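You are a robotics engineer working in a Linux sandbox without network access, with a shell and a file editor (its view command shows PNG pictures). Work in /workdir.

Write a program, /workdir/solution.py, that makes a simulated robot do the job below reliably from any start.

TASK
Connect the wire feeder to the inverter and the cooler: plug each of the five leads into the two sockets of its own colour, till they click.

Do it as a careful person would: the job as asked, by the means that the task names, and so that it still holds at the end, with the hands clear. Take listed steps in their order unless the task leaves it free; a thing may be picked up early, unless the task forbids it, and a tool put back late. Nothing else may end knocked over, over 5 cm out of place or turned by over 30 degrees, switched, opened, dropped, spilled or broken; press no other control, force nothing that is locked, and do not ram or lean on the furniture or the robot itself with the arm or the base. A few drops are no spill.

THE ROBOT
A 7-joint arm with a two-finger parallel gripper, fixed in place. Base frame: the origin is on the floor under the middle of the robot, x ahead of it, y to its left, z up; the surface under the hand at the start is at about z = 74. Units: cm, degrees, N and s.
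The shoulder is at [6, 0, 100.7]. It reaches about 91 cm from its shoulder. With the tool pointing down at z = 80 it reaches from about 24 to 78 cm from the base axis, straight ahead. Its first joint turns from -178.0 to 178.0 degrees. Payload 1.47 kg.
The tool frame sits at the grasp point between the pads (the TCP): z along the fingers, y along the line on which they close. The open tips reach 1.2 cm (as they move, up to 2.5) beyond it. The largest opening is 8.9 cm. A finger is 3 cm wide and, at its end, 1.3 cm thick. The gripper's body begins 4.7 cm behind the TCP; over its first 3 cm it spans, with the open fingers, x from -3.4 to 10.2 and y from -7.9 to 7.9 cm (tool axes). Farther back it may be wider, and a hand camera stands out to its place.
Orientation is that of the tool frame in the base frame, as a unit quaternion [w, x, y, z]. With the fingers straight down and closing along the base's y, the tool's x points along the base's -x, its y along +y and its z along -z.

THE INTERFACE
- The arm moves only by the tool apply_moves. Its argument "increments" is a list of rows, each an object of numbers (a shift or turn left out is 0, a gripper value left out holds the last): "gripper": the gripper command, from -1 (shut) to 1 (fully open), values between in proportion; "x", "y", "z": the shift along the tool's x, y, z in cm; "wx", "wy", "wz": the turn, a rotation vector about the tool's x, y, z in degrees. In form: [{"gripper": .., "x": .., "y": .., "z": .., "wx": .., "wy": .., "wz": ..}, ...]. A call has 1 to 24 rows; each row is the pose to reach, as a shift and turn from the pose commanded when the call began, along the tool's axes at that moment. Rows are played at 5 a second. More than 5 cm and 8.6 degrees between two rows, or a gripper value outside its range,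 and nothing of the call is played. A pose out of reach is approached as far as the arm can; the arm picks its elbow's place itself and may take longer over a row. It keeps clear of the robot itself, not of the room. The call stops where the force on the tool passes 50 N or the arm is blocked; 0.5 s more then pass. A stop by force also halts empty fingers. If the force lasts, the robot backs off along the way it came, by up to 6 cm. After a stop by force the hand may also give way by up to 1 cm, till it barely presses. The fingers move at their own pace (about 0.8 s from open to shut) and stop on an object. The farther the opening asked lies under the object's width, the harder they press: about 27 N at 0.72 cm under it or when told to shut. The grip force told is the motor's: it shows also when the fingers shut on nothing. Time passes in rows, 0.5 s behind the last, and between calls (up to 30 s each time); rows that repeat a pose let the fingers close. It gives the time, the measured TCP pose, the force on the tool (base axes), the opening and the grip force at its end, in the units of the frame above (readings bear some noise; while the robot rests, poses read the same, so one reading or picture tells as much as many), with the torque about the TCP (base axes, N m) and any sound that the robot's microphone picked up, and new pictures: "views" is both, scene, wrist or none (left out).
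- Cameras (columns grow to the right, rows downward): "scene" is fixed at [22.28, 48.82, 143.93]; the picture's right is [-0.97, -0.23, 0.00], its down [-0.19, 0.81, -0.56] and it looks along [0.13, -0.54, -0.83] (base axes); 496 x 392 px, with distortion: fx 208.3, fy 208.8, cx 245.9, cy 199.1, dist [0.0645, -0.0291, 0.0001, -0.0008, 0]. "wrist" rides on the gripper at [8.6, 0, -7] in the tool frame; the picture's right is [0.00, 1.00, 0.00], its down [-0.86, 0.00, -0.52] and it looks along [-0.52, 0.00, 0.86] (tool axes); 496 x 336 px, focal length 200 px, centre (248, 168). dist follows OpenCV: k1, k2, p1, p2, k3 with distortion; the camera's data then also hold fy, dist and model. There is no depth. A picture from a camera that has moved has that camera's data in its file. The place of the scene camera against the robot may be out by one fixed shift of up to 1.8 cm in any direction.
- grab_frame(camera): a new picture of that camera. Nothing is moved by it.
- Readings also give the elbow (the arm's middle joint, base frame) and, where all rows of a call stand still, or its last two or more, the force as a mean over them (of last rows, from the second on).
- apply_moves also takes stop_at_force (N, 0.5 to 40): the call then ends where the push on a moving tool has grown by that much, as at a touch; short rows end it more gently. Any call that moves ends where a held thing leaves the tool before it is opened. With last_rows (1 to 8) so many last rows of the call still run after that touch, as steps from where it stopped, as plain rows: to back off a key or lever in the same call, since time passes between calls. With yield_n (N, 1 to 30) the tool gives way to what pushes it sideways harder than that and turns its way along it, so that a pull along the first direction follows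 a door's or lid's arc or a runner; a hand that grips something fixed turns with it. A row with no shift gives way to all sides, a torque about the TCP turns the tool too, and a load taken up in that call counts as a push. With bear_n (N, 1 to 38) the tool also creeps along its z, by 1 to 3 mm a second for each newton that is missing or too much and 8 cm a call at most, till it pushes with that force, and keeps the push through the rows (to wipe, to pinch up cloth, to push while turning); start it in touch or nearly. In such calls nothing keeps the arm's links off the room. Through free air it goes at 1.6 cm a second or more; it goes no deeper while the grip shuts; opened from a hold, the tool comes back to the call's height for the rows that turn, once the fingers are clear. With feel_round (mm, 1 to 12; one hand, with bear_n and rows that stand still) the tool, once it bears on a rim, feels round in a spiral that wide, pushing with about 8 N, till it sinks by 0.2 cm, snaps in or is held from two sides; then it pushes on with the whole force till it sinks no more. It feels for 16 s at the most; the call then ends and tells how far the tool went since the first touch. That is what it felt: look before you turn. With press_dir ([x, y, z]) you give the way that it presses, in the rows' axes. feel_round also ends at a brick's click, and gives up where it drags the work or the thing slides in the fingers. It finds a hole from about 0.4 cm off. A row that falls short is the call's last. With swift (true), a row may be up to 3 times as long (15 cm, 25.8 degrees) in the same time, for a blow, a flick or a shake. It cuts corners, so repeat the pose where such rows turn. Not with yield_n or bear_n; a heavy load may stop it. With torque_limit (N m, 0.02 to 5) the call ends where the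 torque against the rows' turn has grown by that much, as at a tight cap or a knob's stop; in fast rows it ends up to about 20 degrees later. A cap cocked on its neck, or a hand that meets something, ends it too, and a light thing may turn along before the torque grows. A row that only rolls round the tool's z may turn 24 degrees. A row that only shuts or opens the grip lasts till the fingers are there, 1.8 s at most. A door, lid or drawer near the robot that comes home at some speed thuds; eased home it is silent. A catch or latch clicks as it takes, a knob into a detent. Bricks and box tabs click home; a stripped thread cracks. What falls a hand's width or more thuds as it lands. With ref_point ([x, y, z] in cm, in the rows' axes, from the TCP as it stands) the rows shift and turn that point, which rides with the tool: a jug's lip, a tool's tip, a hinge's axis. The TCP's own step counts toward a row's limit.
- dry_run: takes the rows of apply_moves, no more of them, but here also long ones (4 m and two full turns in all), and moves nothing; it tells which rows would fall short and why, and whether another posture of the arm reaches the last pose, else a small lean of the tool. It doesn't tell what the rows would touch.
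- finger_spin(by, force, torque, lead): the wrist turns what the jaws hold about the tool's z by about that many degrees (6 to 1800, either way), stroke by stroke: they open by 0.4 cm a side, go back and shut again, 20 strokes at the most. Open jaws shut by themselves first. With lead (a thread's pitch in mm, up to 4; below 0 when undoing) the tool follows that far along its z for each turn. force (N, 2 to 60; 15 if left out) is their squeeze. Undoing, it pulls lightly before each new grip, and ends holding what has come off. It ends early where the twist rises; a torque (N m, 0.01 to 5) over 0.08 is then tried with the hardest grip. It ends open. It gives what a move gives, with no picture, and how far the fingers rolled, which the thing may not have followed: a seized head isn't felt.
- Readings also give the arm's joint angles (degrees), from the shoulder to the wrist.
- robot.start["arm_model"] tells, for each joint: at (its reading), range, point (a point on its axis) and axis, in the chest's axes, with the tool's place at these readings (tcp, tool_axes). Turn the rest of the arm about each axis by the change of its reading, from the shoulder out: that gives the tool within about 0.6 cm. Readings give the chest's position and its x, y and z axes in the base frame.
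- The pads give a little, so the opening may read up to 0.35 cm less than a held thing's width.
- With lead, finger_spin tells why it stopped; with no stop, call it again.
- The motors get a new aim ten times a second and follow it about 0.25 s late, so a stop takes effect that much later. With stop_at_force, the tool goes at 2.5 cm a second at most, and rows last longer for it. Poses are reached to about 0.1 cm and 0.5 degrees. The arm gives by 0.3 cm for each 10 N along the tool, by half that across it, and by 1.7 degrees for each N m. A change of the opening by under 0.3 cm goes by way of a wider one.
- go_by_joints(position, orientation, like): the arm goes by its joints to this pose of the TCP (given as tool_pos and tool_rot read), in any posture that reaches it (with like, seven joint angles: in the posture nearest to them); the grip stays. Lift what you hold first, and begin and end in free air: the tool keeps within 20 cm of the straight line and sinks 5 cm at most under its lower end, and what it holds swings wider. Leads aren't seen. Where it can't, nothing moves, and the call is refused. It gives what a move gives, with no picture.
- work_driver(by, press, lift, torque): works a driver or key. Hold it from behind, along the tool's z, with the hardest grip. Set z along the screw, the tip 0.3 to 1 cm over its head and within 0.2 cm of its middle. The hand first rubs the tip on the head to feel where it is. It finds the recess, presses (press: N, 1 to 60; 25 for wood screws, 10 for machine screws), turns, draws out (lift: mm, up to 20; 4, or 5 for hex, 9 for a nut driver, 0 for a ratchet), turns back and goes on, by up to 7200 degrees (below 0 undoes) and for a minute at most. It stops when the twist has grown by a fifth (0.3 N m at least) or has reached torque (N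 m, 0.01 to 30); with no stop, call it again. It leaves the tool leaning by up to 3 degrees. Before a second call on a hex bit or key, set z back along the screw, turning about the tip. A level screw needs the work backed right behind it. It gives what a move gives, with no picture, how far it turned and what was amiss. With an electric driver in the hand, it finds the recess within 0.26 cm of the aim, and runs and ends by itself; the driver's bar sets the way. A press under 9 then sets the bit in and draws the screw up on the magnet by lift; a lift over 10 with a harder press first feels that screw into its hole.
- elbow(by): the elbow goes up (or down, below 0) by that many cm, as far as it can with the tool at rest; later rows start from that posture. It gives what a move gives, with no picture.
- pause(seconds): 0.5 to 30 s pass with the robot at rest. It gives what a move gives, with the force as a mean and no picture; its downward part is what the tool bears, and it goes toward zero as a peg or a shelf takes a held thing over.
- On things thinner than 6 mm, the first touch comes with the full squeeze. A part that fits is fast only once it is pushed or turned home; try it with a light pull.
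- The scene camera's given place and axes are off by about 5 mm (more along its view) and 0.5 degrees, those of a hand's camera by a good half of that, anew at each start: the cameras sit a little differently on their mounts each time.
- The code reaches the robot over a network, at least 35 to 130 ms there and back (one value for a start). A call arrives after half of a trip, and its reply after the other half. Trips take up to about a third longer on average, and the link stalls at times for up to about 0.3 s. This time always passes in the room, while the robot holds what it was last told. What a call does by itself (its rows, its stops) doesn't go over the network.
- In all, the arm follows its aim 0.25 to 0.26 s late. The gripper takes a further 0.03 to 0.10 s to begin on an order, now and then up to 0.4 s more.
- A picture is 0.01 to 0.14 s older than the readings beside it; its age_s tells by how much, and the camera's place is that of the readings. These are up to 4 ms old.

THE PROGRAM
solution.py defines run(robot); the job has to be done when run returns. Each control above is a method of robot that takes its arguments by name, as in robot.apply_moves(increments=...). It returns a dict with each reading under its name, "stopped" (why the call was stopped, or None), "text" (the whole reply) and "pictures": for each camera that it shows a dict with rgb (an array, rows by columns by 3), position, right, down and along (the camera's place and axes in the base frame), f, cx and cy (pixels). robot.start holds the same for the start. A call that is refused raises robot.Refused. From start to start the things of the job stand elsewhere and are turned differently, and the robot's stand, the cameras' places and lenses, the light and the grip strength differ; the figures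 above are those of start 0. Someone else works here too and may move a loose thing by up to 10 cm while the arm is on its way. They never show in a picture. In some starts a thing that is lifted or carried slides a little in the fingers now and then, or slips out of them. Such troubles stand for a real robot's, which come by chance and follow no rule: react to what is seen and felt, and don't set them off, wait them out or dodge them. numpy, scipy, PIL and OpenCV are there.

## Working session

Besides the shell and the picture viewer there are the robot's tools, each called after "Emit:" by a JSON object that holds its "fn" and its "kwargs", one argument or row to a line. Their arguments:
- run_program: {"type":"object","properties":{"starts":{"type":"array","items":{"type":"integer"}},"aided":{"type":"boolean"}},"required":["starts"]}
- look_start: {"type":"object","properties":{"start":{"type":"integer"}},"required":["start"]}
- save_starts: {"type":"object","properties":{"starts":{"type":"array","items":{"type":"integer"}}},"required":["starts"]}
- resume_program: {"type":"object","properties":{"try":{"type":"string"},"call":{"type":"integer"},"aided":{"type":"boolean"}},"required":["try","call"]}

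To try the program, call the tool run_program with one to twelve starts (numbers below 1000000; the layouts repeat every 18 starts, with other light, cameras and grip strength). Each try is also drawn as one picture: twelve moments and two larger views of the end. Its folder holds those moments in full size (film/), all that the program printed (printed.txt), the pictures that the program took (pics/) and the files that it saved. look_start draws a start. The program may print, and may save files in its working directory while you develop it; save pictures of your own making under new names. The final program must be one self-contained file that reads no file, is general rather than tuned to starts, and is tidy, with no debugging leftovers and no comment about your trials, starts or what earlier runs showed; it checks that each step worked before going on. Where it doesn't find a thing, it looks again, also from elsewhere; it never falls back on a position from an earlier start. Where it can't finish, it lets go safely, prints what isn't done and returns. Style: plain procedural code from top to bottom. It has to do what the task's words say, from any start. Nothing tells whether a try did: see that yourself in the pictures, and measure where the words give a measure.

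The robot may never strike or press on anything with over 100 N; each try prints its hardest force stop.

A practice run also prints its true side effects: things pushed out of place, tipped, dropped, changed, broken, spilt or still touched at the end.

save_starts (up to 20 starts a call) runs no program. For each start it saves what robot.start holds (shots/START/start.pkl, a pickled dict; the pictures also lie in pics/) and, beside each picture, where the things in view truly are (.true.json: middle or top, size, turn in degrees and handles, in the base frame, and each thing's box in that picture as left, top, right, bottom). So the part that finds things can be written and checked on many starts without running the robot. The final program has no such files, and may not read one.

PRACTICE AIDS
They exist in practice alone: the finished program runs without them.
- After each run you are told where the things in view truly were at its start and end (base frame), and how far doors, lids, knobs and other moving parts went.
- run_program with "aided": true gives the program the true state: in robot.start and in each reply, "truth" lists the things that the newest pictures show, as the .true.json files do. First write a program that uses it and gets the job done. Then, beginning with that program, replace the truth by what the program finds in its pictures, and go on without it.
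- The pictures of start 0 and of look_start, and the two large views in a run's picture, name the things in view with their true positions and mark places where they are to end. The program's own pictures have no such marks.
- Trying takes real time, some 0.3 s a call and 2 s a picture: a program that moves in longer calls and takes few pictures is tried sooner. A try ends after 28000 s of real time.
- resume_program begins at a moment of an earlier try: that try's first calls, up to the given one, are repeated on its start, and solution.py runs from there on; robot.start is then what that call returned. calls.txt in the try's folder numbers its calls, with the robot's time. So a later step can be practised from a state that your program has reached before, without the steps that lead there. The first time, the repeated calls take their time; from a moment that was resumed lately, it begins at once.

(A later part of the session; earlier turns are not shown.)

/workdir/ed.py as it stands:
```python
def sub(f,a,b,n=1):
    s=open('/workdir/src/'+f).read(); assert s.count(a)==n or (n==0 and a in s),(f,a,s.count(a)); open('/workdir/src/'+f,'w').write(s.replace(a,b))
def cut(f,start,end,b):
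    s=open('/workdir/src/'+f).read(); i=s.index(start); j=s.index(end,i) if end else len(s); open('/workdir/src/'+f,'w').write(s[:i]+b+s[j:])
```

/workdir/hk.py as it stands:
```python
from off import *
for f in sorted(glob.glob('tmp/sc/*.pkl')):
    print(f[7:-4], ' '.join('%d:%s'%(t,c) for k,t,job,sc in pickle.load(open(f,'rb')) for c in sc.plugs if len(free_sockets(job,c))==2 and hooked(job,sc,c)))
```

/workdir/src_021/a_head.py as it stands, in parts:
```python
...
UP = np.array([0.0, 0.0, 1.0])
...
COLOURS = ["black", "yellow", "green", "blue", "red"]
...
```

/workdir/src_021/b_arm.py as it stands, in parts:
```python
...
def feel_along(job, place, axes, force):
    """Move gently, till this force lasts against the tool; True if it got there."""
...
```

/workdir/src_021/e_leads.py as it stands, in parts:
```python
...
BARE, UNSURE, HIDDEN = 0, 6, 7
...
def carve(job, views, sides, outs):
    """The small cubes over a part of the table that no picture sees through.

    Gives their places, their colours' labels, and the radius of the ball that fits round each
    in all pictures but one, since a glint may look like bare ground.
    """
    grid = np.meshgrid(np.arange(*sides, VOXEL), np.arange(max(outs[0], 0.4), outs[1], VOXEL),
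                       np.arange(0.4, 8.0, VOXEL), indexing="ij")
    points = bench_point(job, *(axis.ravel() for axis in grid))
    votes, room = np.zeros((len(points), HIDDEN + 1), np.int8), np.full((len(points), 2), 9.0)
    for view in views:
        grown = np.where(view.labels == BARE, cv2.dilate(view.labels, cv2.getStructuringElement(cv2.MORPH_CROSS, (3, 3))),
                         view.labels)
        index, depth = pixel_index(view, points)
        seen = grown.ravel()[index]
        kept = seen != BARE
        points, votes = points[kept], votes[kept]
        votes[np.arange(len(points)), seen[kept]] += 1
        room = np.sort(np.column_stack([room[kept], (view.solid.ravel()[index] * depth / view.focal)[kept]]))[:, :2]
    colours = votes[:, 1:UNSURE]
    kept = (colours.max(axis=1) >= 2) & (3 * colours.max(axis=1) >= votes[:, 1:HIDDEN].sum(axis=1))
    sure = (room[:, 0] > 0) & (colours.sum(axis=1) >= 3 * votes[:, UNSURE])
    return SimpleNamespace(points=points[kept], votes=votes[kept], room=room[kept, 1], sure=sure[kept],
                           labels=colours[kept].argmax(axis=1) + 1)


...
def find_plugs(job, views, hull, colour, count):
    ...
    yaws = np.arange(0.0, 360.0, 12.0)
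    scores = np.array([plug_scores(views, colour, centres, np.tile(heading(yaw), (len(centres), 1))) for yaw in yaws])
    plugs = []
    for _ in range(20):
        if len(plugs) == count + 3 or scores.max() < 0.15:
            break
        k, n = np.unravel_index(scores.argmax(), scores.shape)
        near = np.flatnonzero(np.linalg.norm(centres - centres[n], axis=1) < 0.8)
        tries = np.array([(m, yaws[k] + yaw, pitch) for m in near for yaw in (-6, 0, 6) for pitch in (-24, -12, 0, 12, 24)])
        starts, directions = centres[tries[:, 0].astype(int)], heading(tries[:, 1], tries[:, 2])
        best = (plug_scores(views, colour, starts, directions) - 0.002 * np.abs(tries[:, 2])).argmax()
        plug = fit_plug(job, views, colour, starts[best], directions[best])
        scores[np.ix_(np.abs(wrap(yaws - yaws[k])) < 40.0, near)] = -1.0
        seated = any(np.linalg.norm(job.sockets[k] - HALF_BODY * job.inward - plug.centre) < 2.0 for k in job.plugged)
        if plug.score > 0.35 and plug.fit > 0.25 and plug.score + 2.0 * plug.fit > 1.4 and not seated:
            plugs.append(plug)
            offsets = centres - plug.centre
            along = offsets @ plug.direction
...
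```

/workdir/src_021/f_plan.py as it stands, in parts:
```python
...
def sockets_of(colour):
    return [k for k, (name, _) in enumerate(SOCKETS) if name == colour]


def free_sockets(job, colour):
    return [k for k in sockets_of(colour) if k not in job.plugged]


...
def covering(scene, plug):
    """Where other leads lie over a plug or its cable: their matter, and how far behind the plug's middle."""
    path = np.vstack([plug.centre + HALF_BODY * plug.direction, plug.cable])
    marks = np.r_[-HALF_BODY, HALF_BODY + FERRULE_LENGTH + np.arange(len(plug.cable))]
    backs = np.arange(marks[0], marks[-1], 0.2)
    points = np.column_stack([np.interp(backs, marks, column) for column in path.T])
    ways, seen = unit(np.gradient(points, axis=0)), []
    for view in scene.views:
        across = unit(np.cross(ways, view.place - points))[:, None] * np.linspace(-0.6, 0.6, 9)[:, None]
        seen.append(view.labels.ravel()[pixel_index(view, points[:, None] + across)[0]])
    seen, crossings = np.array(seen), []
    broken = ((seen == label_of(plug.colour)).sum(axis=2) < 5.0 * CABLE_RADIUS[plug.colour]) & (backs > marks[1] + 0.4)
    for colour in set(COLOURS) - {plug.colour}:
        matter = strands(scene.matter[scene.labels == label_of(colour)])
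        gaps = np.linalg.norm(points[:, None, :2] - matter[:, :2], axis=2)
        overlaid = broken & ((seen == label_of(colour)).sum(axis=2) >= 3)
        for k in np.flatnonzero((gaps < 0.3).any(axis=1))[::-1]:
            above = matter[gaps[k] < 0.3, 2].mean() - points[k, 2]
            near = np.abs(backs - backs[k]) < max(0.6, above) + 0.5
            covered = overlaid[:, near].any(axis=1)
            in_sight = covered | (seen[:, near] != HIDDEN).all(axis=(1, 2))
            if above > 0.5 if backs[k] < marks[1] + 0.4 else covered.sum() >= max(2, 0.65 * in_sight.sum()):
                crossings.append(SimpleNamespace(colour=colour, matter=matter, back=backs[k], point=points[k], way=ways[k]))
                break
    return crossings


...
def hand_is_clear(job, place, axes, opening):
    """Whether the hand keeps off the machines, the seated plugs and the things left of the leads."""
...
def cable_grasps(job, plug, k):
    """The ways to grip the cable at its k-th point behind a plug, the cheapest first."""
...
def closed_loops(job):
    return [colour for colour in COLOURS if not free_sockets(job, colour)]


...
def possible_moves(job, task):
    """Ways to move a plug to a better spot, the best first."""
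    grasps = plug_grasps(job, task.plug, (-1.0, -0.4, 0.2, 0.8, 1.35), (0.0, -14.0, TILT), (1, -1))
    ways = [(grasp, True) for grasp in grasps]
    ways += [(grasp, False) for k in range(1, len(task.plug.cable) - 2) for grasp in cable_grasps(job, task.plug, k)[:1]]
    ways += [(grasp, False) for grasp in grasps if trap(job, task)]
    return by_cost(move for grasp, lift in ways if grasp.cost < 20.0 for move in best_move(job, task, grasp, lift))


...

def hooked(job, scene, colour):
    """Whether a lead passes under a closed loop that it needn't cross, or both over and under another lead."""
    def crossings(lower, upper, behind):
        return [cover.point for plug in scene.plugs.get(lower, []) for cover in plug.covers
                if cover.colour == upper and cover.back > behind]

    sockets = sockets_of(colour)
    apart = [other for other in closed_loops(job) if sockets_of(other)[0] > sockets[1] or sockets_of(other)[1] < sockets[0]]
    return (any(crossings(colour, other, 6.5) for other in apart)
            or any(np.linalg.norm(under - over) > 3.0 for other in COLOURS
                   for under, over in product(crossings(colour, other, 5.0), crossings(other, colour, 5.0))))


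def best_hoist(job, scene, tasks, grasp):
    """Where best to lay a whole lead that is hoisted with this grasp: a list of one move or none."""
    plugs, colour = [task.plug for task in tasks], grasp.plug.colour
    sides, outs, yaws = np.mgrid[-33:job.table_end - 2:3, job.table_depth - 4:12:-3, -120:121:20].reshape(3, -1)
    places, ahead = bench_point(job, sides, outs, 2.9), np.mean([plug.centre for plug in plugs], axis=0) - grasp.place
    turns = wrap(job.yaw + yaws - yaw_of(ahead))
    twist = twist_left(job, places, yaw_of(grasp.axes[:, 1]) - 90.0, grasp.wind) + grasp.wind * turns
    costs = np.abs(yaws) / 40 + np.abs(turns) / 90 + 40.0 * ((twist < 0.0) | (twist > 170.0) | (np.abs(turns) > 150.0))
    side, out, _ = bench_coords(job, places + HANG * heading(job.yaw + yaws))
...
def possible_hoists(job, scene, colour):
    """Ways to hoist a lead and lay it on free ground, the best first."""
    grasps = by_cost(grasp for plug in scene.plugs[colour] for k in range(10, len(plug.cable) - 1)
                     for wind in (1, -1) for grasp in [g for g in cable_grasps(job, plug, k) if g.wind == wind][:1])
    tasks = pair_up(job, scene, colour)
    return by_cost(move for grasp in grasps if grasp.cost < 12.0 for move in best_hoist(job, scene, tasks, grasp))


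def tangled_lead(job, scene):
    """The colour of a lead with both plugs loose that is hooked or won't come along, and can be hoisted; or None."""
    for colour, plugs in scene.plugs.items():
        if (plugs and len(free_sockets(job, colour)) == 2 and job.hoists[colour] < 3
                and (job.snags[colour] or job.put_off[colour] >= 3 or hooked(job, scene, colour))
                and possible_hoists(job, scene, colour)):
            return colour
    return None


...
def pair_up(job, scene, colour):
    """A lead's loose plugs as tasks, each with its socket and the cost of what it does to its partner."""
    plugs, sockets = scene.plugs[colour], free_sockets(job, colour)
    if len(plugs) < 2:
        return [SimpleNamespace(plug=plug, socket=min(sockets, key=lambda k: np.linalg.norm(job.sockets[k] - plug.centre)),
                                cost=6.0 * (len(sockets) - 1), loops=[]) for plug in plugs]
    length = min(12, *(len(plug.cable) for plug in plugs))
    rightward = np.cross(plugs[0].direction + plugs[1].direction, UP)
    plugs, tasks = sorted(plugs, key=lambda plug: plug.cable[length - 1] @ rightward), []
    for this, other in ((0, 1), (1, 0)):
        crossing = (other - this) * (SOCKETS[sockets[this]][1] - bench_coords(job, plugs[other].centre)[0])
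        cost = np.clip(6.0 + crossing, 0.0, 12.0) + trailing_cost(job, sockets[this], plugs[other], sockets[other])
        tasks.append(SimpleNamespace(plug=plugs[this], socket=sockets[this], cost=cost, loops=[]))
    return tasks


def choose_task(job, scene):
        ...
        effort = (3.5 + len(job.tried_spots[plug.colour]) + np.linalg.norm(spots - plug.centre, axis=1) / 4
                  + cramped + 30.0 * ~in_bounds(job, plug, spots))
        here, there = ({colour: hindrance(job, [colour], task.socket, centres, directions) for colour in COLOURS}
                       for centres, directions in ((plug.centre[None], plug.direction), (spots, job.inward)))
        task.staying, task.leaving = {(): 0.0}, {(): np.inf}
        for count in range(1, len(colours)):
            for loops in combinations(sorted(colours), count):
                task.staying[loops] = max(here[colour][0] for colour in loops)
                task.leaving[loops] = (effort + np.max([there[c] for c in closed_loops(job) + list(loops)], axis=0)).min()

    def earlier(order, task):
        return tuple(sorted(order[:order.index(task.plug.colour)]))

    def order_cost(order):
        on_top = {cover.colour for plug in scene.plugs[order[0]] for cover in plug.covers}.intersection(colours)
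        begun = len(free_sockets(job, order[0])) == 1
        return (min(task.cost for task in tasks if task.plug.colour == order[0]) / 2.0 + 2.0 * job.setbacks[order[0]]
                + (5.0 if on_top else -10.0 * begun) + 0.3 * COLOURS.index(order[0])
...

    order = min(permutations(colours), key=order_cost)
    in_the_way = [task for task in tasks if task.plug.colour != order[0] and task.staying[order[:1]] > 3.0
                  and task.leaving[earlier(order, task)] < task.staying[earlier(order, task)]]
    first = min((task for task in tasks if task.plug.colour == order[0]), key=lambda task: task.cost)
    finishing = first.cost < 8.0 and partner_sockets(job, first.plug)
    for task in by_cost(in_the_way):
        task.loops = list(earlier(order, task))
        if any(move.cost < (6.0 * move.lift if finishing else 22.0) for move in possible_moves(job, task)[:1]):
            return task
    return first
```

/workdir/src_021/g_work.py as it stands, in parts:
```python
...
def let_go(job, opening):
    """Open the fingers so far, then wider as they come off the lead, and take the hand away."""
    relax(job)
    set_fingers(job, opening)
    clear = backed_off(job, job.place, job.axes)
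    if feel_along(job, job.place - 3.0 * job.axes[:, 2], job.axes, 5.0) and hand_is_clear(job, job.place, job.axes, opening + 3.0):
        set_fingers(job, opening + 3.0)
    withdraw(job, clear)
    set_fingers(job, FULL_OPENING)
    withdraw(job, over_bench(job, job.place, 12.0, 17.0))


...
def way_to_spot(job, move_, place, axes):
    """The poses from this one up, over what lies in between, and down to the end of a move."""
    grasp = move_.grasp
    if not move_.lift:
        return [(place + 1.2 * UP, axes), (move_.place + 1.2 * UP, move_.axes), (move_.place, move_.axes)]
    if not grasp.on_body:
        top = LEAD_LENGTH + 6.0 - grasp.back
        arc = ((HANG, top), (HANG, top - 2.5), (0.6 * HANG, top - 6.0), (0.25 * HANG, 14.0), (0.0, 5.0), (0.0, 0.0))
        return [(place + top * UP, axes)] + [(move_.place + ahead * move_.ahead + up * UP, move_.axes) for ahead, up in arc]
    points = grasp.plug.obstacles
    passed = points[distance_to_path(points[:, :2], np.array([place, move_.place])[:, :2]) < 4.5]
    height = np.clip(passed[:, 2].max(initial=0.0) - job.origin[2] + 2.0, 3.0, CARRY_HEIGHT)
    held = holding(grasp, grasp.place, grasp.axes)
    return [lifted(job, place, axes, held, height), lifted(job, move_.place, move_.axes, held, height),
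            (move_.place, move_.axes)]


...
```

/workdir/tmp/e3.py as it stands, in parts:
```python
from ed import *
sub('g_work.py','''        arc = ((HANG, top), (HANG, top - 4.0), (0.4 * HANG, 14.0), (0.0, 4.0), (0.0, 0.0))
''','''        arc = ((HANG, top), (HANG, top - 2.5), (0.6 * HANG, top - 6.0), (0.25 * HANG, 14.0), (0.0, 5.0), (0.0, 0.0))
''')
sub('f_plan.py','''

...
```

```bash
cd /workdir && cat > tmp/e4.py <<'EOF'
from ed import *
cut('f_plan.py','def hooked(','def best_hoist','''def hooked(job, scene, colour):
    """Whether a lead passes under a closed loop that it needn't cross, or over and under a lead that is begun."""
    def crossings(lower, upper, behind):
        return [cover.point for plug in scene.plugs.get(lower, []) for cover in plug.covers
                if cover.colour == upper and cover.back > behind]

    left, right = sockets_of(colour)
    apart = [other for other in closed_loops(job) if sockets_of(other)[0] > right or sockets_of(other)[1] < left]
    begun = [other for other in COLOURS if len(free_sockets(job, other)) == 1]
    return (any(crossings(colour, other, 6.5) for other in apart)
            or any(np.linalg.norm(under - over) > 3.0 for other in begun
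                   for under, over in product(crossings(colour, other, 5.0), crossings(other, colour, 5.0))))


''')
sub('f_plan.py','''        if (plugs and len(free_sockets(job, colour)) == 2 and job.hoists[colour] < 3
                and (job.snags[colour] or job.put_off[colour] >= 3 or hooked(job, scene, colour))
                and possible_hoists(job, scene, colour)):''','''        stubborn = job.snags[colour] or job.put_off[colour] >= 3 or job.setbacks[colour] >= 4
        if (plugs and len(free_sockets(job, colour)) == 2 and job.hoists[colour] < 3
                and (stubborn or hooked(job, scene, colour)) and possible_hoists(job, scene, colour)):''')
sub('f_plan.py','''        if any(move.cost < (6.0 * move.lift if finishing else 22.0) for move in possible_moves(job, task)[:1]):
            return task''','''        worth = 22.0 - 8.0 * job.setbacks[task.plug.colour]
        if any(move.cost < min(worth, 6.0 * move.lift if finishing else worth) for move in possible_moves(job, task)[:1]):
            return task''')
sub('f_plan.py','''        worth = 22.0 - 8.0 * job.setbacks[task.plug.colour]
        if any(move.cost < min(worth, 6.0 * move.lift if finishing else worth) for move in possible_moves(job, task)[:1]):
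            return task''','''        worth = 22.0 - 8.0 * job.setbacks[task.plug.colour]
        for move in possible_moves(job, task)[:1]:
            if move.cost < worth and (not finishing or (move.lift and move.cost < 6.0)):
                return task''')
# long lines
sub('e_leads.py','''        grown = np.where(view.labels == BARE, cv2.dilate(view.labels, cv2.getStructuringElement(cv2.MORPH_CROSS, (3, 3))),
                         view.labels)
''','''        grown = np.where(view.labels == BARE, cv2.dilate(view.labels, cross), view.labels)
''')
sub('e_leads.py','''np.full((len(points), 2), 9.0)
''','''np.full((len(points), 2), 9.0)
    cross = cv2.getStructuringElement(cv2.MORPH_CROSS, (3, 3))
''')
sub('e_leads.py','''        tries = np.array([(m, yaws[k] + yaw, pitch) for m in near for yaw in (-6, 0, 6) for pitch in (-24, -12, 0, 12, 24)])
''','''        tries = np.array(list(product(near, yaws[k] + np.array([-6, 0, 6]), (-24, -12, 0, 12, 24))))
''')
sub('f_plan.py','''                crossings.append(SimpleNamespace(colour=colour, matter=matter, back=backs[k], point=points[k], way=ways[k]))
''','''                crossings.append(SimpleNamespace(colour=colour, matter=matter, back=backs[k],
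                                                 point=points[k], way=ways[k]))
''')
sub('f_plan.py','''    ways += [(grasp, False) for k in range(1, len(task.plug.cable) - 2) for grasp in cable_grasps(job, task.plug, k)[:1]]
''','''    ways += [(grasp, False) for k in range(1, len(task.plug.cable) - 2)
             for grasp in cable_grasps(job, task.plug, k)[:1]]
''')
sub('f_plan.py','''        return [SimpleNamespace(plug=plug, socket=min(sockets, key=lambda k: np.linalg.norm(job.sockets[k] - plug.centre)),
                                cost=6.0 * (len(sockets) - 1), loops=[]) for plug in plugs]
''','''        return [SimpleNamespace(plug=plug, cost=6.0 * (len(sockets) - 1), loops=[],
                                socket=min(sockets, key=lambda k: np.linalg.norm(job.sockets[k] - plug.centre)))
                for plug in plugs]
''')
sub('f_plan.py','''                task.leaving[loops] = (effort + np.max([there[c] for c in closed_loops(job) + list(loops)], axis=0)).min()
''','''                hindered = np.max([there[colour] for colour in closed_loops(job) + list(loops)], axis=0)
                task.leaving[loops] = (effort + hindered).min()
''')
sub('g_work.py','''    if feel_along(job, job.place - 3.0 * job.axes[:, 2], job.axes, 5.0) and hand_is_clear(job, job.place, job.axes, opening + 3.0):
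''','''    if (feel_along(job, job.place - 3.0 * job.axes[:, 2], job.axes, 5.0)
            and hand_is_clear(job, job.place, job.axes, opening + 3.0)):
''')
sub('g_work.py','''        return [(place + top * UP, axes)] + [(move_.place + ahead * move_.ahead + up * UP, move_.axes) for ahead, up in arc]
''','''        return [(place + top * UP, axes)] + [(move_.place + ahead * move_.ahead + up * UP, move_.axes)
                                             for ahead, up in arc]
''')
EOF
PYTHONPATH=. python tmp/e4.py && ./build.sh && awk 'length>120{print FILENAME": "FNR": "length}' src/[a-z]_*.py; OMP_NUM_THREADS=1 python hk.py
```

```text
016_start3 554:blue
016_start4 
016_start5 
017_start12 
017_start13 
017_start15 
017_start18 
017_start29 
018_start21 693:blue
018_start27 
018_start32 
018_start34 
018_start43 784:green 867:green 963:green 1030:green 1105:green
018_start61 801:red 878:red 962:red
018_start79 
```

```bash
cd /workdir && cp -r src src_022 && df -h . | tail -1
```

```text
/dev/vda        252G  4.1G   78G   5% /
```

Emit:
{"fn": "run_program", "kwargs": {
  "starts": [306,307,308,309,310,311,312,313,314,315,316,317],
  "aided": false
}}

```text
start 306: the program ran to its end; ended at 1426 s after 798 calls; force stops 0; side effects: none; picture: runs/022_start306/film.png
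truly, at the start (base frame, cm): yellow control lead middle [14.1, 37.2, 74.5]; yellow plug middle [23.0, 45.3, 74.9], turned -62.0 degrees; yellow plug middle [25.8, 40.0, 74.9], turned -62.0 degrees; black power lead middle [26.9, 27.0, 74.6]; black plug middle [35.4, 35.4, 75.1], turned -60.0 degrees; black plug middle [38.4, 30.2, 75.1], turned -60.0 degrees; red water hose middle [40.6, 23.8, 74.5]; red plug middle [50.1, 31.1, 74.8], turned -67.0 degrees; red plug middle [52.5, 25.6, 74.8], turned -66.0 degrees; green gas hose middle [49.8, 3.9, 74.5]; green plug middle [54.7, 14.8, 74.8], turned -38.0 degrees; green plug middle [59.4, 11.1, 74.8], turned -38.0 degrees; blue water hose middle [57.0, -0.7, 74.5]; blue plug middle [64.7, 8.5, 74.8], turned -55.0 degrees; blue plug middle [68.2, 3.6, 74.8], turned -55.0 degrees
truly, at the end (base frame, cm): yellow control lead middle [35.2, 37.3, 78.3]; yellow plug middle [35.6, 51.9, 79.0], turned -45.0 degrees; yellow plug middle [49.7, 37.7, 79.0], turned -46.0 degrees; black power lead middle [31.3, 41.2, 77.6]; black plug middle [31.8, 55.7, 79.0], turned -43.0 degrees; black plug middle [45.8, 41.7, 79.0], turned -47.0 degrees; red water hose middle [59.1, 12.7, 77.5]; red plug middle [61.4, 26.0, 79.0], turned -44.0 degrees; red plug middle [72.5, 15.0, 79.0], turned -47.0 degrees; green gas hose middle [39.0, 33.4, 77.9]; green plug middle [39.6, 47.9, 79.0], turned -42.0 degrees; green plug middle [53.5, 33.9, 79.0], turned -48.0 degrees; blue water hose middle [55.2, 16.5, 77.9]; blue plug middle [57.6, 29.9, 79.0], turned -43.0 degrees; blue plug middle [68.6, 18.8, 79.0], turned -46.0 degrees

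start 307: the program ran to its end; ended at 1451 s after 743 calls; force stops 0; side effects: none; picture: runs/022_start307/film.png
truly, at the start (base frame, cm): yellow control lead middle [35.9, 32.9, 74.4]; yellow plug middle [42.6, 38.6, 74.9], turned -32.0 degrees; yellow plug middle [47.7, 35.4, 74.9], turned -33.0 degrees; black power lead middle [34.5, 18.3, 74.8]; black plug middle [36.2, 30.0, 75.1], turned -24.0 degrees; black plug middle [42.1, 27.9, 75.1], turned -25.0 degrees; red water hose middle [36.5, 14.6, 74.6]; red plug middle [44.5, 22.9, 75.0], turned -57.0 degrees; red plug middle [46.4, 20.8, 74.8], turned -45.0 degrees; green gas hose middle [50.2, 13.0, 74.5]; green plug middle [54.8, 24.0, 74.8], turned -37.0 degrees; green plug middle [58.8, 21.3, 74.8], turned -33.0 degrees; blue water hose middle [57.1, 4.7, 74.5]; blue plug middle [65.6, 13.2, 74.8], turned -60.0 degrees; blue plug middle [68.6, 8.0, 74.8], turned -59.0 degrees
truly, at the end (base frame, cm): yellow control lead middle [38.3, 35.8, 76.8]; yellow plug middle [39.1, 48.3, 79.0], turned -44.0 degrees; yellow plug middle [53.2, 34.2, 79.0], turned -46.0 degrees; black power lead middle [34.8, 37.6, 77.7]; black plug middle [35.3, 52.1, 79.0], turned -43.0 degrees; black plug middle [49.3, 38.1, 79.0], turned -47.0 degrees; red water hose middle [62.6, 9.1, 77.8]; red plug middle [65.0, 22.5, 79.0], turned -44.0 degrees; red plug middle [76.0, 11.4, 78.9], turned -46.0 degrees; green gas hose middle [42.6, 29.9, 78.3]; green plug middle [43.0, 44.4, 79.0], turned -44.0 degrees; green plug middle [57.1, 30.3, 79.0], turned -46.0 degrees; blue water hose middle [58.8, 13.0, 77.6]; blue plug middle [61.1, 26.4, 79.0], turned -44.0 degrees; blue plug middle [72.2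, 15.3, 79.0], turned -46.0 degrees; brass tip holder middle [8.9, 48.5, 76.5], turned -45.0 degrees

start 308: the program ran to its end; ended at 1810 s after 1034 calls; force stops 0; side effects: none; picture: runs/022_start308/film.png
truly, at the start (base frame, cm): yellow control lead middle [33.8, -0.4, 74.5]; yellow plug middle [45.8, 0.6, 74.9], turned -100.0 degrees; yellow plug middle [44.8, -5.3, 74.9], turned -100.0 degrees; black power lead middle [43.4, -12.7, 74.6]; black plug middle [52.8, -5.0, 75.1], turned -65.0 degrees; black plug middle [55.1, -10.6, 75.1], turned -64.0 degrees; red water hose middle [34.7, -16.6, 74.8]; red plug middle [46.2, -18.6, 75.0], turned -114.0 degrees; red plug middle [44.9, -22.5, 74.9], turned -106.0 degrees; green gas hose middle [41.3, -26.5, 74.5]; green plug middle [53.3, -27.8, 74.8], turned -110.0 degrees; green plug middle [51.1, -33.4, 74.8], turned -111.0 degrees; blue water hose middle [40.9, -44.1, 74.5]; blue plug middle [52.7, -41.9, 74.8], turned -94.0 degrees; blue plug middle [52.3, -47.9, 74.8], turned -94.0 degrees
truly, at the end (base frame, cm): yellow control lead middle [46.2, -3.5, 77.9]; yellow plug middle [56.8, 6.4, 79.0], turned -89.0 degrees; yellow plug middle [56.8, -13.5, 79.0], turned -90.0 degrees; black power lead middle [46.2, 2.0, 77.7]; black plug middle [56.8, 11.9, 79.0], turned -87.0 degrees; black plug middle [56.8, -7.9, 79.0], turned -92.0 degrees; red water hose middle [45.8, -37.8, 77.5]; red plug middle [56.8, -30.1, 78.9], turned -89.0 degrees; red plug middle [56.8, -45.7, 79.0], turned -91.0 degrees; green gas hose middle [46.2, -9.0, 77.9]; green plug middle [56.8, 0.9, 79.0], turned -88.0 degrees; green plug middle [56.8, -18.9, 79.0], turned -91.0 degrees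; blue water hose middle [45.7, -32.3, 77.9]; blue plug middle [56.8, -24.6, 79.0], turned -88.0 degrees; blue plug middle [56.8, -40.2, 79.0], turned -92.0 degrees; brass tip holder middle [35.6, 28.0, 76.5], turned -90.0 degrees

start 309: the program ran to its end; ended at 2769 s after 1661 calls; force stops 0; side effects: none; picture: runs/022_start309/film.png
truly, at the start (base frame, cm): yellow control lead middle [42.1, 10.9, 74.5]; yellow plug middle [53.6, 14.5, 74.9], turned -87.0 degrees; yellow plug middle [53.9, 8.5, 74.9], turned -87.0 degrees; black power lead middle [45.1, 2.0, 74.6]; black plug middle [57.0, 1.9, 75.1], turned -105.0 degrees; black plug middle [55.5, -3.9, 75.1], turned -105.0 degrees; red water hose middle [42.9, -13.7, 74.5]; red plug middle [54.8, -12.2, 74.8], turned -97.0 degrees; red plug middle [54.1, -18.2, 74.8], turned -97.0 degrees; green gas hose middle [40.4, -34.8, 74.8]; green plug middle [48.1, -25.6, 74.8], turned -53.0 degrees; green plug middle [50.9, -29.5, 74.9], turned -50.0 degrees; blue water hose middle [45.0, -34.3, 75.3]; blue plug middle [54.1, -41.6, 75.0], turned -141.0 degrees; blue plug middle [52.4, -43.2, 74.9], turned -128.0 degrees
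truly, at the end (base frame, cm): yellow control lead middle [56.2, 1.4, 78.3]; yellow plug middle [66.8, 11.4, 79.0], turned -89.0 degrees; yellow plug middle [66.8, -8.5, 79.0], turned -91.0 degrees; black power lead middle [56.2, 7.0, 77.6]; black plug middle [66.8, 16.9, 79.0], turned -88.0 degrees; black plug middle [66.8, -2.9, 79.0], turned -93.0 degrees; red water hose middle [56.4, -32.0, 78.6]; red plug middle [66.8, -25.0, 79.0], turned -89.0 degrees; red plug middle [66.8, -40.7, 79.0], turned -92.0 degrees; green gas hose middle [56.2, -4.1, 78.0]; green plug middle [66.8, 5.8, 79.0], turned -87.0 degrees; green plug middle [66.8, -14.0, 79.0], turned -91.0 degrees; blue water hose middle [55.8, -27.4, 77.4]; blue plug middle [66.8, -19.6, 79.0], turned -88.0 degrees; blue plug middle [66.8, -35.2, 78.9], turned -92.0 degrees; brass tip holder middle [45.6, 33.0, 76.5], turned -90.0 degrees

start 310: the program ran to its end; ended at 1585 s after 881 calls; force stops 0; side effects: none; picture: runs/022_start310/film.png
truly, at the start (base frame, cm): yellow control lead middle [33.2, 9.5, 74.5]; yellow plug middle [44.2, 5.4, 74.9], turned -123.0 degrees; yellow plug middle [42.8, 3.1, 74.9], turned -111.0 degrees; black power lead middle [38.0, -3.7, 74.6]; black plug middle [49.4, -7.5, 75.1], turned -122.0 degrees; black plug middle [46.1, -12.5, 75.1], turned -123.0 degrees; red water hose middle [41.4, -25.4, 74.5]; red plug middle [51.3, -18.7, 74.8], turned -71.0 degrees; red plug middle [53.3, -24.4, 74.8], turned -71.0 degrees; green gas hose middle [31.7, -36.5, 74.5]; green plug middle [43.7, -36.7, 74.8], turned -105.0 degrees; green plug middle [42.1, -42.4, 74.8], turned -105.0 degrees; blue water hose middle [39.1, -42.6,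 74.8]; blue plug middle [50.4, -46.1, 74.8], turned -120.0 degrees; blue plug middle [47.4, -51.3, 74.8], turned -120.0 degrees
truly, at the end (base frame, cm): yellow control lead middle [46.3, -8.7, 77.9]; yellow plug middle [56.8, 1.5, 79.0], turned -90.0 degrees; yellow plug middle [56.8, -18.5, 79.0], turned -91.0 degrees; black power lead middle [46.2, -2.9, 77.8]; black plug middle [56.8, 6.9, 79.0], turned -88.0 degrees; black plug middle [56.8, -12.9, 79.0], turned -93.0 degrees; red water hose middle [45.7, -42.9, 77.7]; red plug middle [56.8, -35.1, 79.0], turned -89.0 degrees; red plug middle [56.8, -50.7, 79.0], turned -92.0 degrees; green gas hose middle [46.2, -14.1, 78.0]; green plug middle [56.8, -4.1, 79.0], turned -87.0 degrees; green plug middle [56.8, -23.9, 79.0], turned -92.0 degrees; blue water hose middle [45.7, -37.2, 78.0]; blue plug middle [56.8, -29.6, 79.0], turned -88.0 degrees; blue plug middle [56.8, -45.2, 79.0], turned -91.0 degrees

start 311: the program ran to its end; ended at 1521 s after 842 calls; force stops 0; side effects: none; picture: runs/022_start311/film.png
truly, at the start (base frame, cm): yellow control lead middle [27.4, 38.6, 74.5]; yellow plug middle [30.7, 50.2, 74.9], turned -30.0 degrees; yellow plug middle [35.9, 47.1, 74.9], turned -30.0 degrees; black power lead middle [30.6, 22.1, 74.6]; black plug middle [39.7, 29.9, 75.1], turned -64.0 degrees; black plug middle [42.3, 24.5, 75.1], turned -64.0 degrees; red water hose middle [50.8, 7.9, 74.5]; red plug middle [52.9, 19.7, 74.8], turned -25.0 degrees; red plug middle [58.3, 17.2, 74.8], turned -25.0 degrees; green gas hose middle [60.6, -1.3, 74.5]; green plug middle [62.8, 10.5, 74.8], turned -25.0 degrees; green plug middle [68.3, 8.0, 74.8], turned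 -25.0 degrees; blue water hose middle [57.1, -10.3, 74.7]; blue plug middle [62.1, 0.6, 74.9], turned -38.0 degrees; blue plug middle [66.7, -3.0, 74.8], turned -39.0 degrees
truly, at the end (base frame, cm): yellow control lead middle [42.2, 30.2, 78.4]; yellow plug middle [42.7, 44.8, 79.0], turned -44.0 degrees; yellow plug middle [56.8, 30.7, 79.0], turned -46.0 degrees; black power lead middle [38.3, 34.1, 77.6]; black plug middle [38.8, 48.6, 79.0], turned -42.0 degrees; black plug middle [52.8, 34.6, 79.0], turned -49.0 degrees; red water hose middle [71.4, 7.6, 78.1]; red plug middle [79.6, 7.8, 79.1], turned 141.0 degrees; red plug middle [68.6, 18.8, 79.0], turned 139.0 degrees; green gas hose middle [46.0, 26.3, 78.0]; green plug middle [46.6, 40.8, 79.0], turned -42.0 degrees; green plug middle [60.6, 26.8, 79.0], turned -48.0 degrees; blue water hose middle [62.2, 9.8, 77.1]; blue plug middle [64.6, 22.9, 79.0], turned -44.0 degrees; blue plug middle [75.6, 11.8, 78.9], turned -47.0 degrees; brass tip holder middle [12.4, 45.0, 76.5], turned -45.0 degrees

start 312: the program ran to its end; ended at 1368 s after 759 calls; force stops 1, the hardest at 50 N; side effects: none; picture: runs/022_start312/film.png
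truly, at the start (base frame, cm): yellow control lead middle [20.6, 50.9, 74.5]; yellow plug middle [31.0, 56.8, 74.9], turned -75.0 degrees; yellow plug middle [32.6, 51.0, 74.9], turned -75.0 degrees; black power lead middle [27.9, 28.3, 74.6]; black plug middle [32.7, 39.2, 75.1], turned -39.0 degrees; black plug middle [37.4, 35.4, 75.1], turned -39.0 degrees; red water hose middle [40.6, 30.0, 74.5]; red plug middle [44.2, 41.4, 74.8], turned -32.0 degrees; red plug middle [49.3, 38.2, 74.8], turned -32.0 degrees; green gas hose middle [47.9, 20.3, 74.5]; green plug middle [58.2, 26.5, 74.8], turned -73.0 degrees; green plug middle [59.9, 20.8, 74.8], turned -73.0 degrees; blue water hose middle [56.4, 3.1, 74.5]; blue plug middle [61.2, 14.1, 74.8], turned -38.0 degrees; blue plug middle [66.0, 10.4, 74.8], turned -38.0 degrees
truly, at the end (base frame, cm): yellow control lead middle [35.2, 44.5, 77.4]; yellow plug middle [35.6, 58.9, 79.0], turned -44.0 degrees; yellow plug middle [49.7, 44.8, 79.0], turned -45.0 degrees; black power lead middle [31.2, 48.2, 78.1]; black plug middle [31.8, 62.7, 79.0], turned -43.0 degrees; black plug middle [45.7, 48.7, 79.0], turned -48.0 degrees; red water hose middle [59.1, 19.8, 77.5]; red plug middle [61.4, 33.1, 79.0], turned -45.0 degrees; red plug middle [72.5, 22.0, 78.9], turned -46.0 degrees; green gas hose middle [38.9, 40.6, 77.7]; green plug middle [39.5, 55.0, 79.0], turned -44.0 degrees; green plug middle [53.5, 40.9, 79.0], turned -48.0 degrees; blue water hose middle [55.2, 23.6, 77.9]; blue plug middle [57.6, 36.9, 79.0], turned -43.0 degrees; blue plug middle [68.6, 25.9, 79.0], turned -47.0 degrees

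start 313: the program ran to its end; ended at 2107 s after 1096 calls; force stops 0; side effects: none; picture: runs/022_start313/film.png
truly, at the start (base frame, cm): yellow control lead middle [19.1, 37.5, 74.5]; yellow plug middle [27.0, 46.5, 74.9], turned -56.0 degrees; yellow plug middle [30.4, 41.6, 74.9], turned -56.0 degrees; black power lead middle [30.3, 35.0, 74.6]; black plug middle [40.8, 40.7, 75.1], turned -76.0 degrees; black plug middle [42.3, 34.9, 75.1], turned -76.0 degrees; red water hose middle [45.3, 18.2, 74.7]; red plug middle [51.0, 28.9, 74.8], turned -43.0 degrees; red plug middle [55.7, 24.1, 74.9], turned -45.0 degrees; green gas hose middle [46.9, 14.2, 74.7]; green plug middle [58.6, 16.2, 74.9], turned -95.0 degrees; green plug middle [58.5, 11.0, 74.8], turned -92.0 degrees; blue water hose middle [67.5, -2.4, 74.5]; blue plug middle [72.1, 8.7, 74.8], turned -37.0 degrees; blue plug middle [76.9, 5.1, 74.8], turned -37.0 degrees
truly, at the end (base frame, cm): yellow control lead middle [39.6, 33.5, 77.8]; yellow plug middle [39.2, 48.2, 79.0], turned -42.0 degrees; yellow plug middle [53.2, 34.1, 79.0], turned -45.0 degrees; black power lead middle [34.9, 37.5, 78.3]; black plug middle [35.3, 52.1, 79.0], turned -43.0 degrees; black plug middle [49.4, 38.1, 79.0], turned -46.0 degrees; red water hose middle [62.3, 9.5, 78.5]; red plug middle [76.1, 11.4, 79.0], turned 134.0 degrees; red plug middle [65.0, 22.5, 79.0], turned 136.0 degrees; green gas hose middle [42.6, 29.8, 77.8]; green plug middle [43.1, 44.3, 79.0], turned -42.0 degrees; green plug middle [57.1, 30.4, 79.0], turned -47.0 degrees; blue water hose middle [58.8, 13.0, 77.4]; blue plug middle [61.1, 26.3, 79.0], turned -43.0 degrees; blue plug middle [72.1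, 15.3, 78.9], turned -46.0 degrees

start 314: the program ran to its end; ended at 2167 s after 1239 calls; force stops 0; side effects: none; picture: runs/022_start314/film.png
truly, at the start (base frame, cm): yellow control lead middle [29.6, 40.6, 74.5]; yellow plug middle [30.0, 52.6, 74.9], turned -16.0 degrees; yellow plug middle [35.7, 50.9, 74.9], turned -16.0 degrees; black power lead middle [34.8, 32.9, 74.6]; black plug middle [37.6, 44.5, 75.1], turned -28.0 degrees; black plug middle [42.9, 41.7, 75.1], turned -28.0 degrees; red water hose middle [38.9, 21.6, 74.8]; red plug middle [44.0, 32.4, 74.9], turned -39.0 degrees; red plug middle [48.2, 28.9, 74.9], turned -37.0 degrees; green gas hose middle [47.2, 22.7, 74.5]; green plug middle [56.7, 29.9, 74.8], turned -68.0 degrees; green plug middle [59.1, 24.4, 74.8], turned -68.0 degrees; blue water hose middle [49.8, 5.2, 74.5]; blue plug middle [57.0, 14.8, 74.8], turned -52.0 degrees; blue plug middle [60.8, 10.1, 74.8], turned -51.0 degrees
truly, at the end (base frame, cm): yellow control lead middle [35.3, 44.8, 76.5]; yellow plug middle [35.6, 58.9, 78.9], turned -44.0 degrees; yellow plug middle [49.7, 44.8, 79.0], turned -47.0 degrees; black power lead middle [33.5, 50.3, 78.3]; black plug middle [45.7, 48.7, 79.1], turned -46.0 degrees; black plug middle [31.8, 62.6, 79.0], turned -41.0 degrees; red water hose middle [59.1, 19.7, 78.0]; red plug middle [61.4, 33.1, 79.0], turned -44.0 degrees; red plug middle [72.5, 22.0, 79.0], turned -46.0 degrees; green gas hose middle [39.6, 40.5, 76.9]; green plug middle [39.5, 55.0, 78.9], turned -43.0 degrees; green plug middle [53.5, 41.0, 79.0], turned -48.0 degrees; blue water hose middle [55.3, 23.6, 77.6]; blue plug middle [57.6, 37.0, 79.0], turned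 -43.0 degrees; blue plug middle [68.6, 25.9, 79.0], turned -47.0 degrees

start 315: the program ran to its end; ended at 1823 s after 1002 calls; force stops 0; side effects: none; picture: runs/022_start315/film.png
truly, at the start (base frame, cm): yellow control lead middle [32.8, 6.4, 74.5]; yellow plug middle [45.1, 5.9, 74.9], turned -105.0 degrees; yellow plug middle [42.6, -0.2, 75.0], turned -109.0 degrees; black power lead middle [42.2, 2.3, 75.5]; black plug middle [54.0, 0.8, 75.2], turned -111.0 degrees; black plug middle [52.3, -3.9, 75.4], turned -106.0 degrees; red water hose middle [42.3, -16.0, 74.5]; red plug middle [52.9, -10.8, 74.8], turned -79.0 degrees; red plug middle [54.4, -16.6, 74.8], turned -79.0 degrees; green gas hose middle [36.1, -25.0, 74.7]; green plug middle [46.3, -30.1, 74.9], turned 72.0 degrees; green plug middle [44.2, -32.5, 75.1], turned 38.0 degrees; blue water hose middle [36.1, -44.0, 74.5]; blue plug middle [47.0, -39.1, 74.8], turned -80.0 degrees; blue plug middle [48.0, -45.0, 74.8], turned -80.0 degrees
truly, at the end (base frame, cm): yellow control lead middle [46.2, 1.5, 78.4]; yellow plug middle [56.9, 11.5, 79.0], turned -90.0 degrees; yellow plug middle [56.8, -8.5, 79.0], turned -91.0 degrees; black power lead middle [46.2, 7.0, 77.8]; black plug middle [56.8, 16.9, 79.0], turned -88.0 degrees; black plug middle [56.8, -2.9, 79.0], turned -92.0 degrees; red water hose middle [45.7, -32.9, 77.9]; red plug middle [56.8, -25.1, 79.0], turned -88.0 degrees; red plug middle [56.8, -40.7, 79.0], turned -92.0 degrees; green gas hose middle [46.2, -3.9, 78.4]; green plug middle [56.8, -13.9, 79.0], turned 87.0 degrees; green plug middle [56.8, 5.9, 79.0], turned 91.0 degrees; blue water hose middle [45.8, -27.4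, 77.6]; blue plug middle [56.8, -19.6, 79.0], turned -89.0 degrees; blue plug middle [56.8, -35.2, 79.0], turned -91.0 degrees

start 316: the program ran to its end; ended at 1542 s after 891 calls; force stops 0; side effects: none; picture: runs/022_start316/film.png
truly, at the start (base frame, cm): yellow control lead middle [8.5, 57.6, 74.5]; yellow plug middle [16.6, 66.6, 74.9], turned -56.0 degrees; yellow plug middle [19.9, 61.6, 74.9], turned -56.0 degrees; black power lead middle [17.6, 38.9, 74.6]; black plug middle [28.0, 44.8, 75.1], turned -75.0 degrees; black plug middle [29.6, 39.0, 75.1], turned -75.0 degrees; red water hose middle [36.4, 21.4, 74.8]; red plug middle [36.1, 33.1, 74.9], turned -13.0 degrees; red plug middle [40.4, 32.5, 74.9], turned -6.0 degrees; green gas hose middle [43.0, 23.7, 74.5]; green plug middle [53.6, 29.4, 74.8], turned -75.0 degrees; green plug middle [55.0, 23.6, 74.8], turned -77.0 degrees; blue water hose middle [47.6, 3.6, 74.5]; blue plug middle [52.9, 14.4, 74.8], turned -41.0 degrees; blue plug middle [57.5, 10.5, 74.8], turned -40.0 degrees
truly, at the end (base frame, cm): yellow control lead middle [28.2, 44.5, 77.4]; yellow plug middle [28.5, 58.9, 79.0], turned -45.0 degrees; yellow plug middle [42.7, 44.8, 79.0], turned -45.0 degrees; black power lead middle [24.2, 48.2, 77.8]; black plug middle [24.7, 62.7, 79.0], turned -43.0 degrees; black plug middle [38.7, 48.7, 79.0], turned -48.0 degrees; red water hose middle [52.1, 19.6, 78.5]; red plug middle [65.4, 22.0, 79.0], turned 134.0 degrees; red plug middle [54.4, 33.1, 78.9], turned 138.0 degrees; green gas hose middle [31.9, 40.4, 78.3]; green plug middle [32.5, 55.0, 79.0], turned -43.0 degrees; green plug middle [46.5, 41.0, 79.0], turned -47.0 degrees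; blue water hose middle [48.2, 23.5, 77.6]; blue plug middle [50.5, 36.9, 79.0], turned -43.0 degrees; blue plug middle [61.6, 25.9, 79.0], turned -46.0 degrees

start 317: the program ran to its end; ended at 1214 s after 696 calls; force stops 0; side effects: none; picture: runs/022_start317/film.png
truly, at the start (base frame, cm): yellow control lead middle [12.9, 41.7, 74.5]; yellow plug middle [19.5, 51.8, 74.9], turned -48.0 degrees; yellow plug middle [23.5, 47.4, 74.9], turned -47.0 degrees; black power lead middle [31.3, 35.0, 74.6]; black plug middle [38.3, 44.6, 75.1], turned -50.0 degrees; black plug middle [42.1, 40.0, 75.1], turned -50.0 degrees; red water hose middle [34.7, 17.5, 74.5]; red plug middle [39.8, 28.3, 74.8], turned -40.0 degrees; red plug middle [44.4, 24.5, 74.8], turned -40.0 degrees; green gas hose middle [52.0, 13.9, 74.5]; green plug middle [56.4, 25.0, 74.8], turned -36.0 degrees; green plug middle [61.3, 21.5, 74.8], turned -36.0 degrees; blue water hose middle [59.4, 5.4, 74.5]; blue plug middle [64.2, 16.4, 74.8], turned -38.0 degrees; blue plug middle [68.9, 12.7, 74.8], turned -38.0 degrees
truly, at the end (base frame, cm): yellow control lead middle [31.6, 40.8, 78.4]; yellow plug middle [32.1, 55.4, 79.0], turned -45.0 degrees; yellow plug middle [46.2, 41.3, 79.1], turned -46.0 degrees; black power lead middle [27.7, 44.7, 77.6]; black plug middle [28.2, 59.2, 79.0], turned -43.0 degrees; black plug middle [42.2, 45.2, 79.0], turned -48.0 degrees; red water hose middle [55.6, 16.2, 77.6]; red plug middle [57.9, 29.6, 79.0], turned -45.0 degrees; red plug middle [69.0, 18.5, 79.0], turned -46.0 degrees; green gas hose middle [35.4, 36.9, 78.0]; green plug middle [36.0, 51.4, 79.0], turned -42.0 degrees; green plug middle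 [50.0, 37.4, 79.0], turned -48.0 degrees; blue water hose middle [51.6, 20.1, 78.0]; blue plug middle [54.0, 33.4, 79.0], turned -43.0 degrees; blue plug middle [65.0, 22.4, 79.0], turned -48.0 degrees
```

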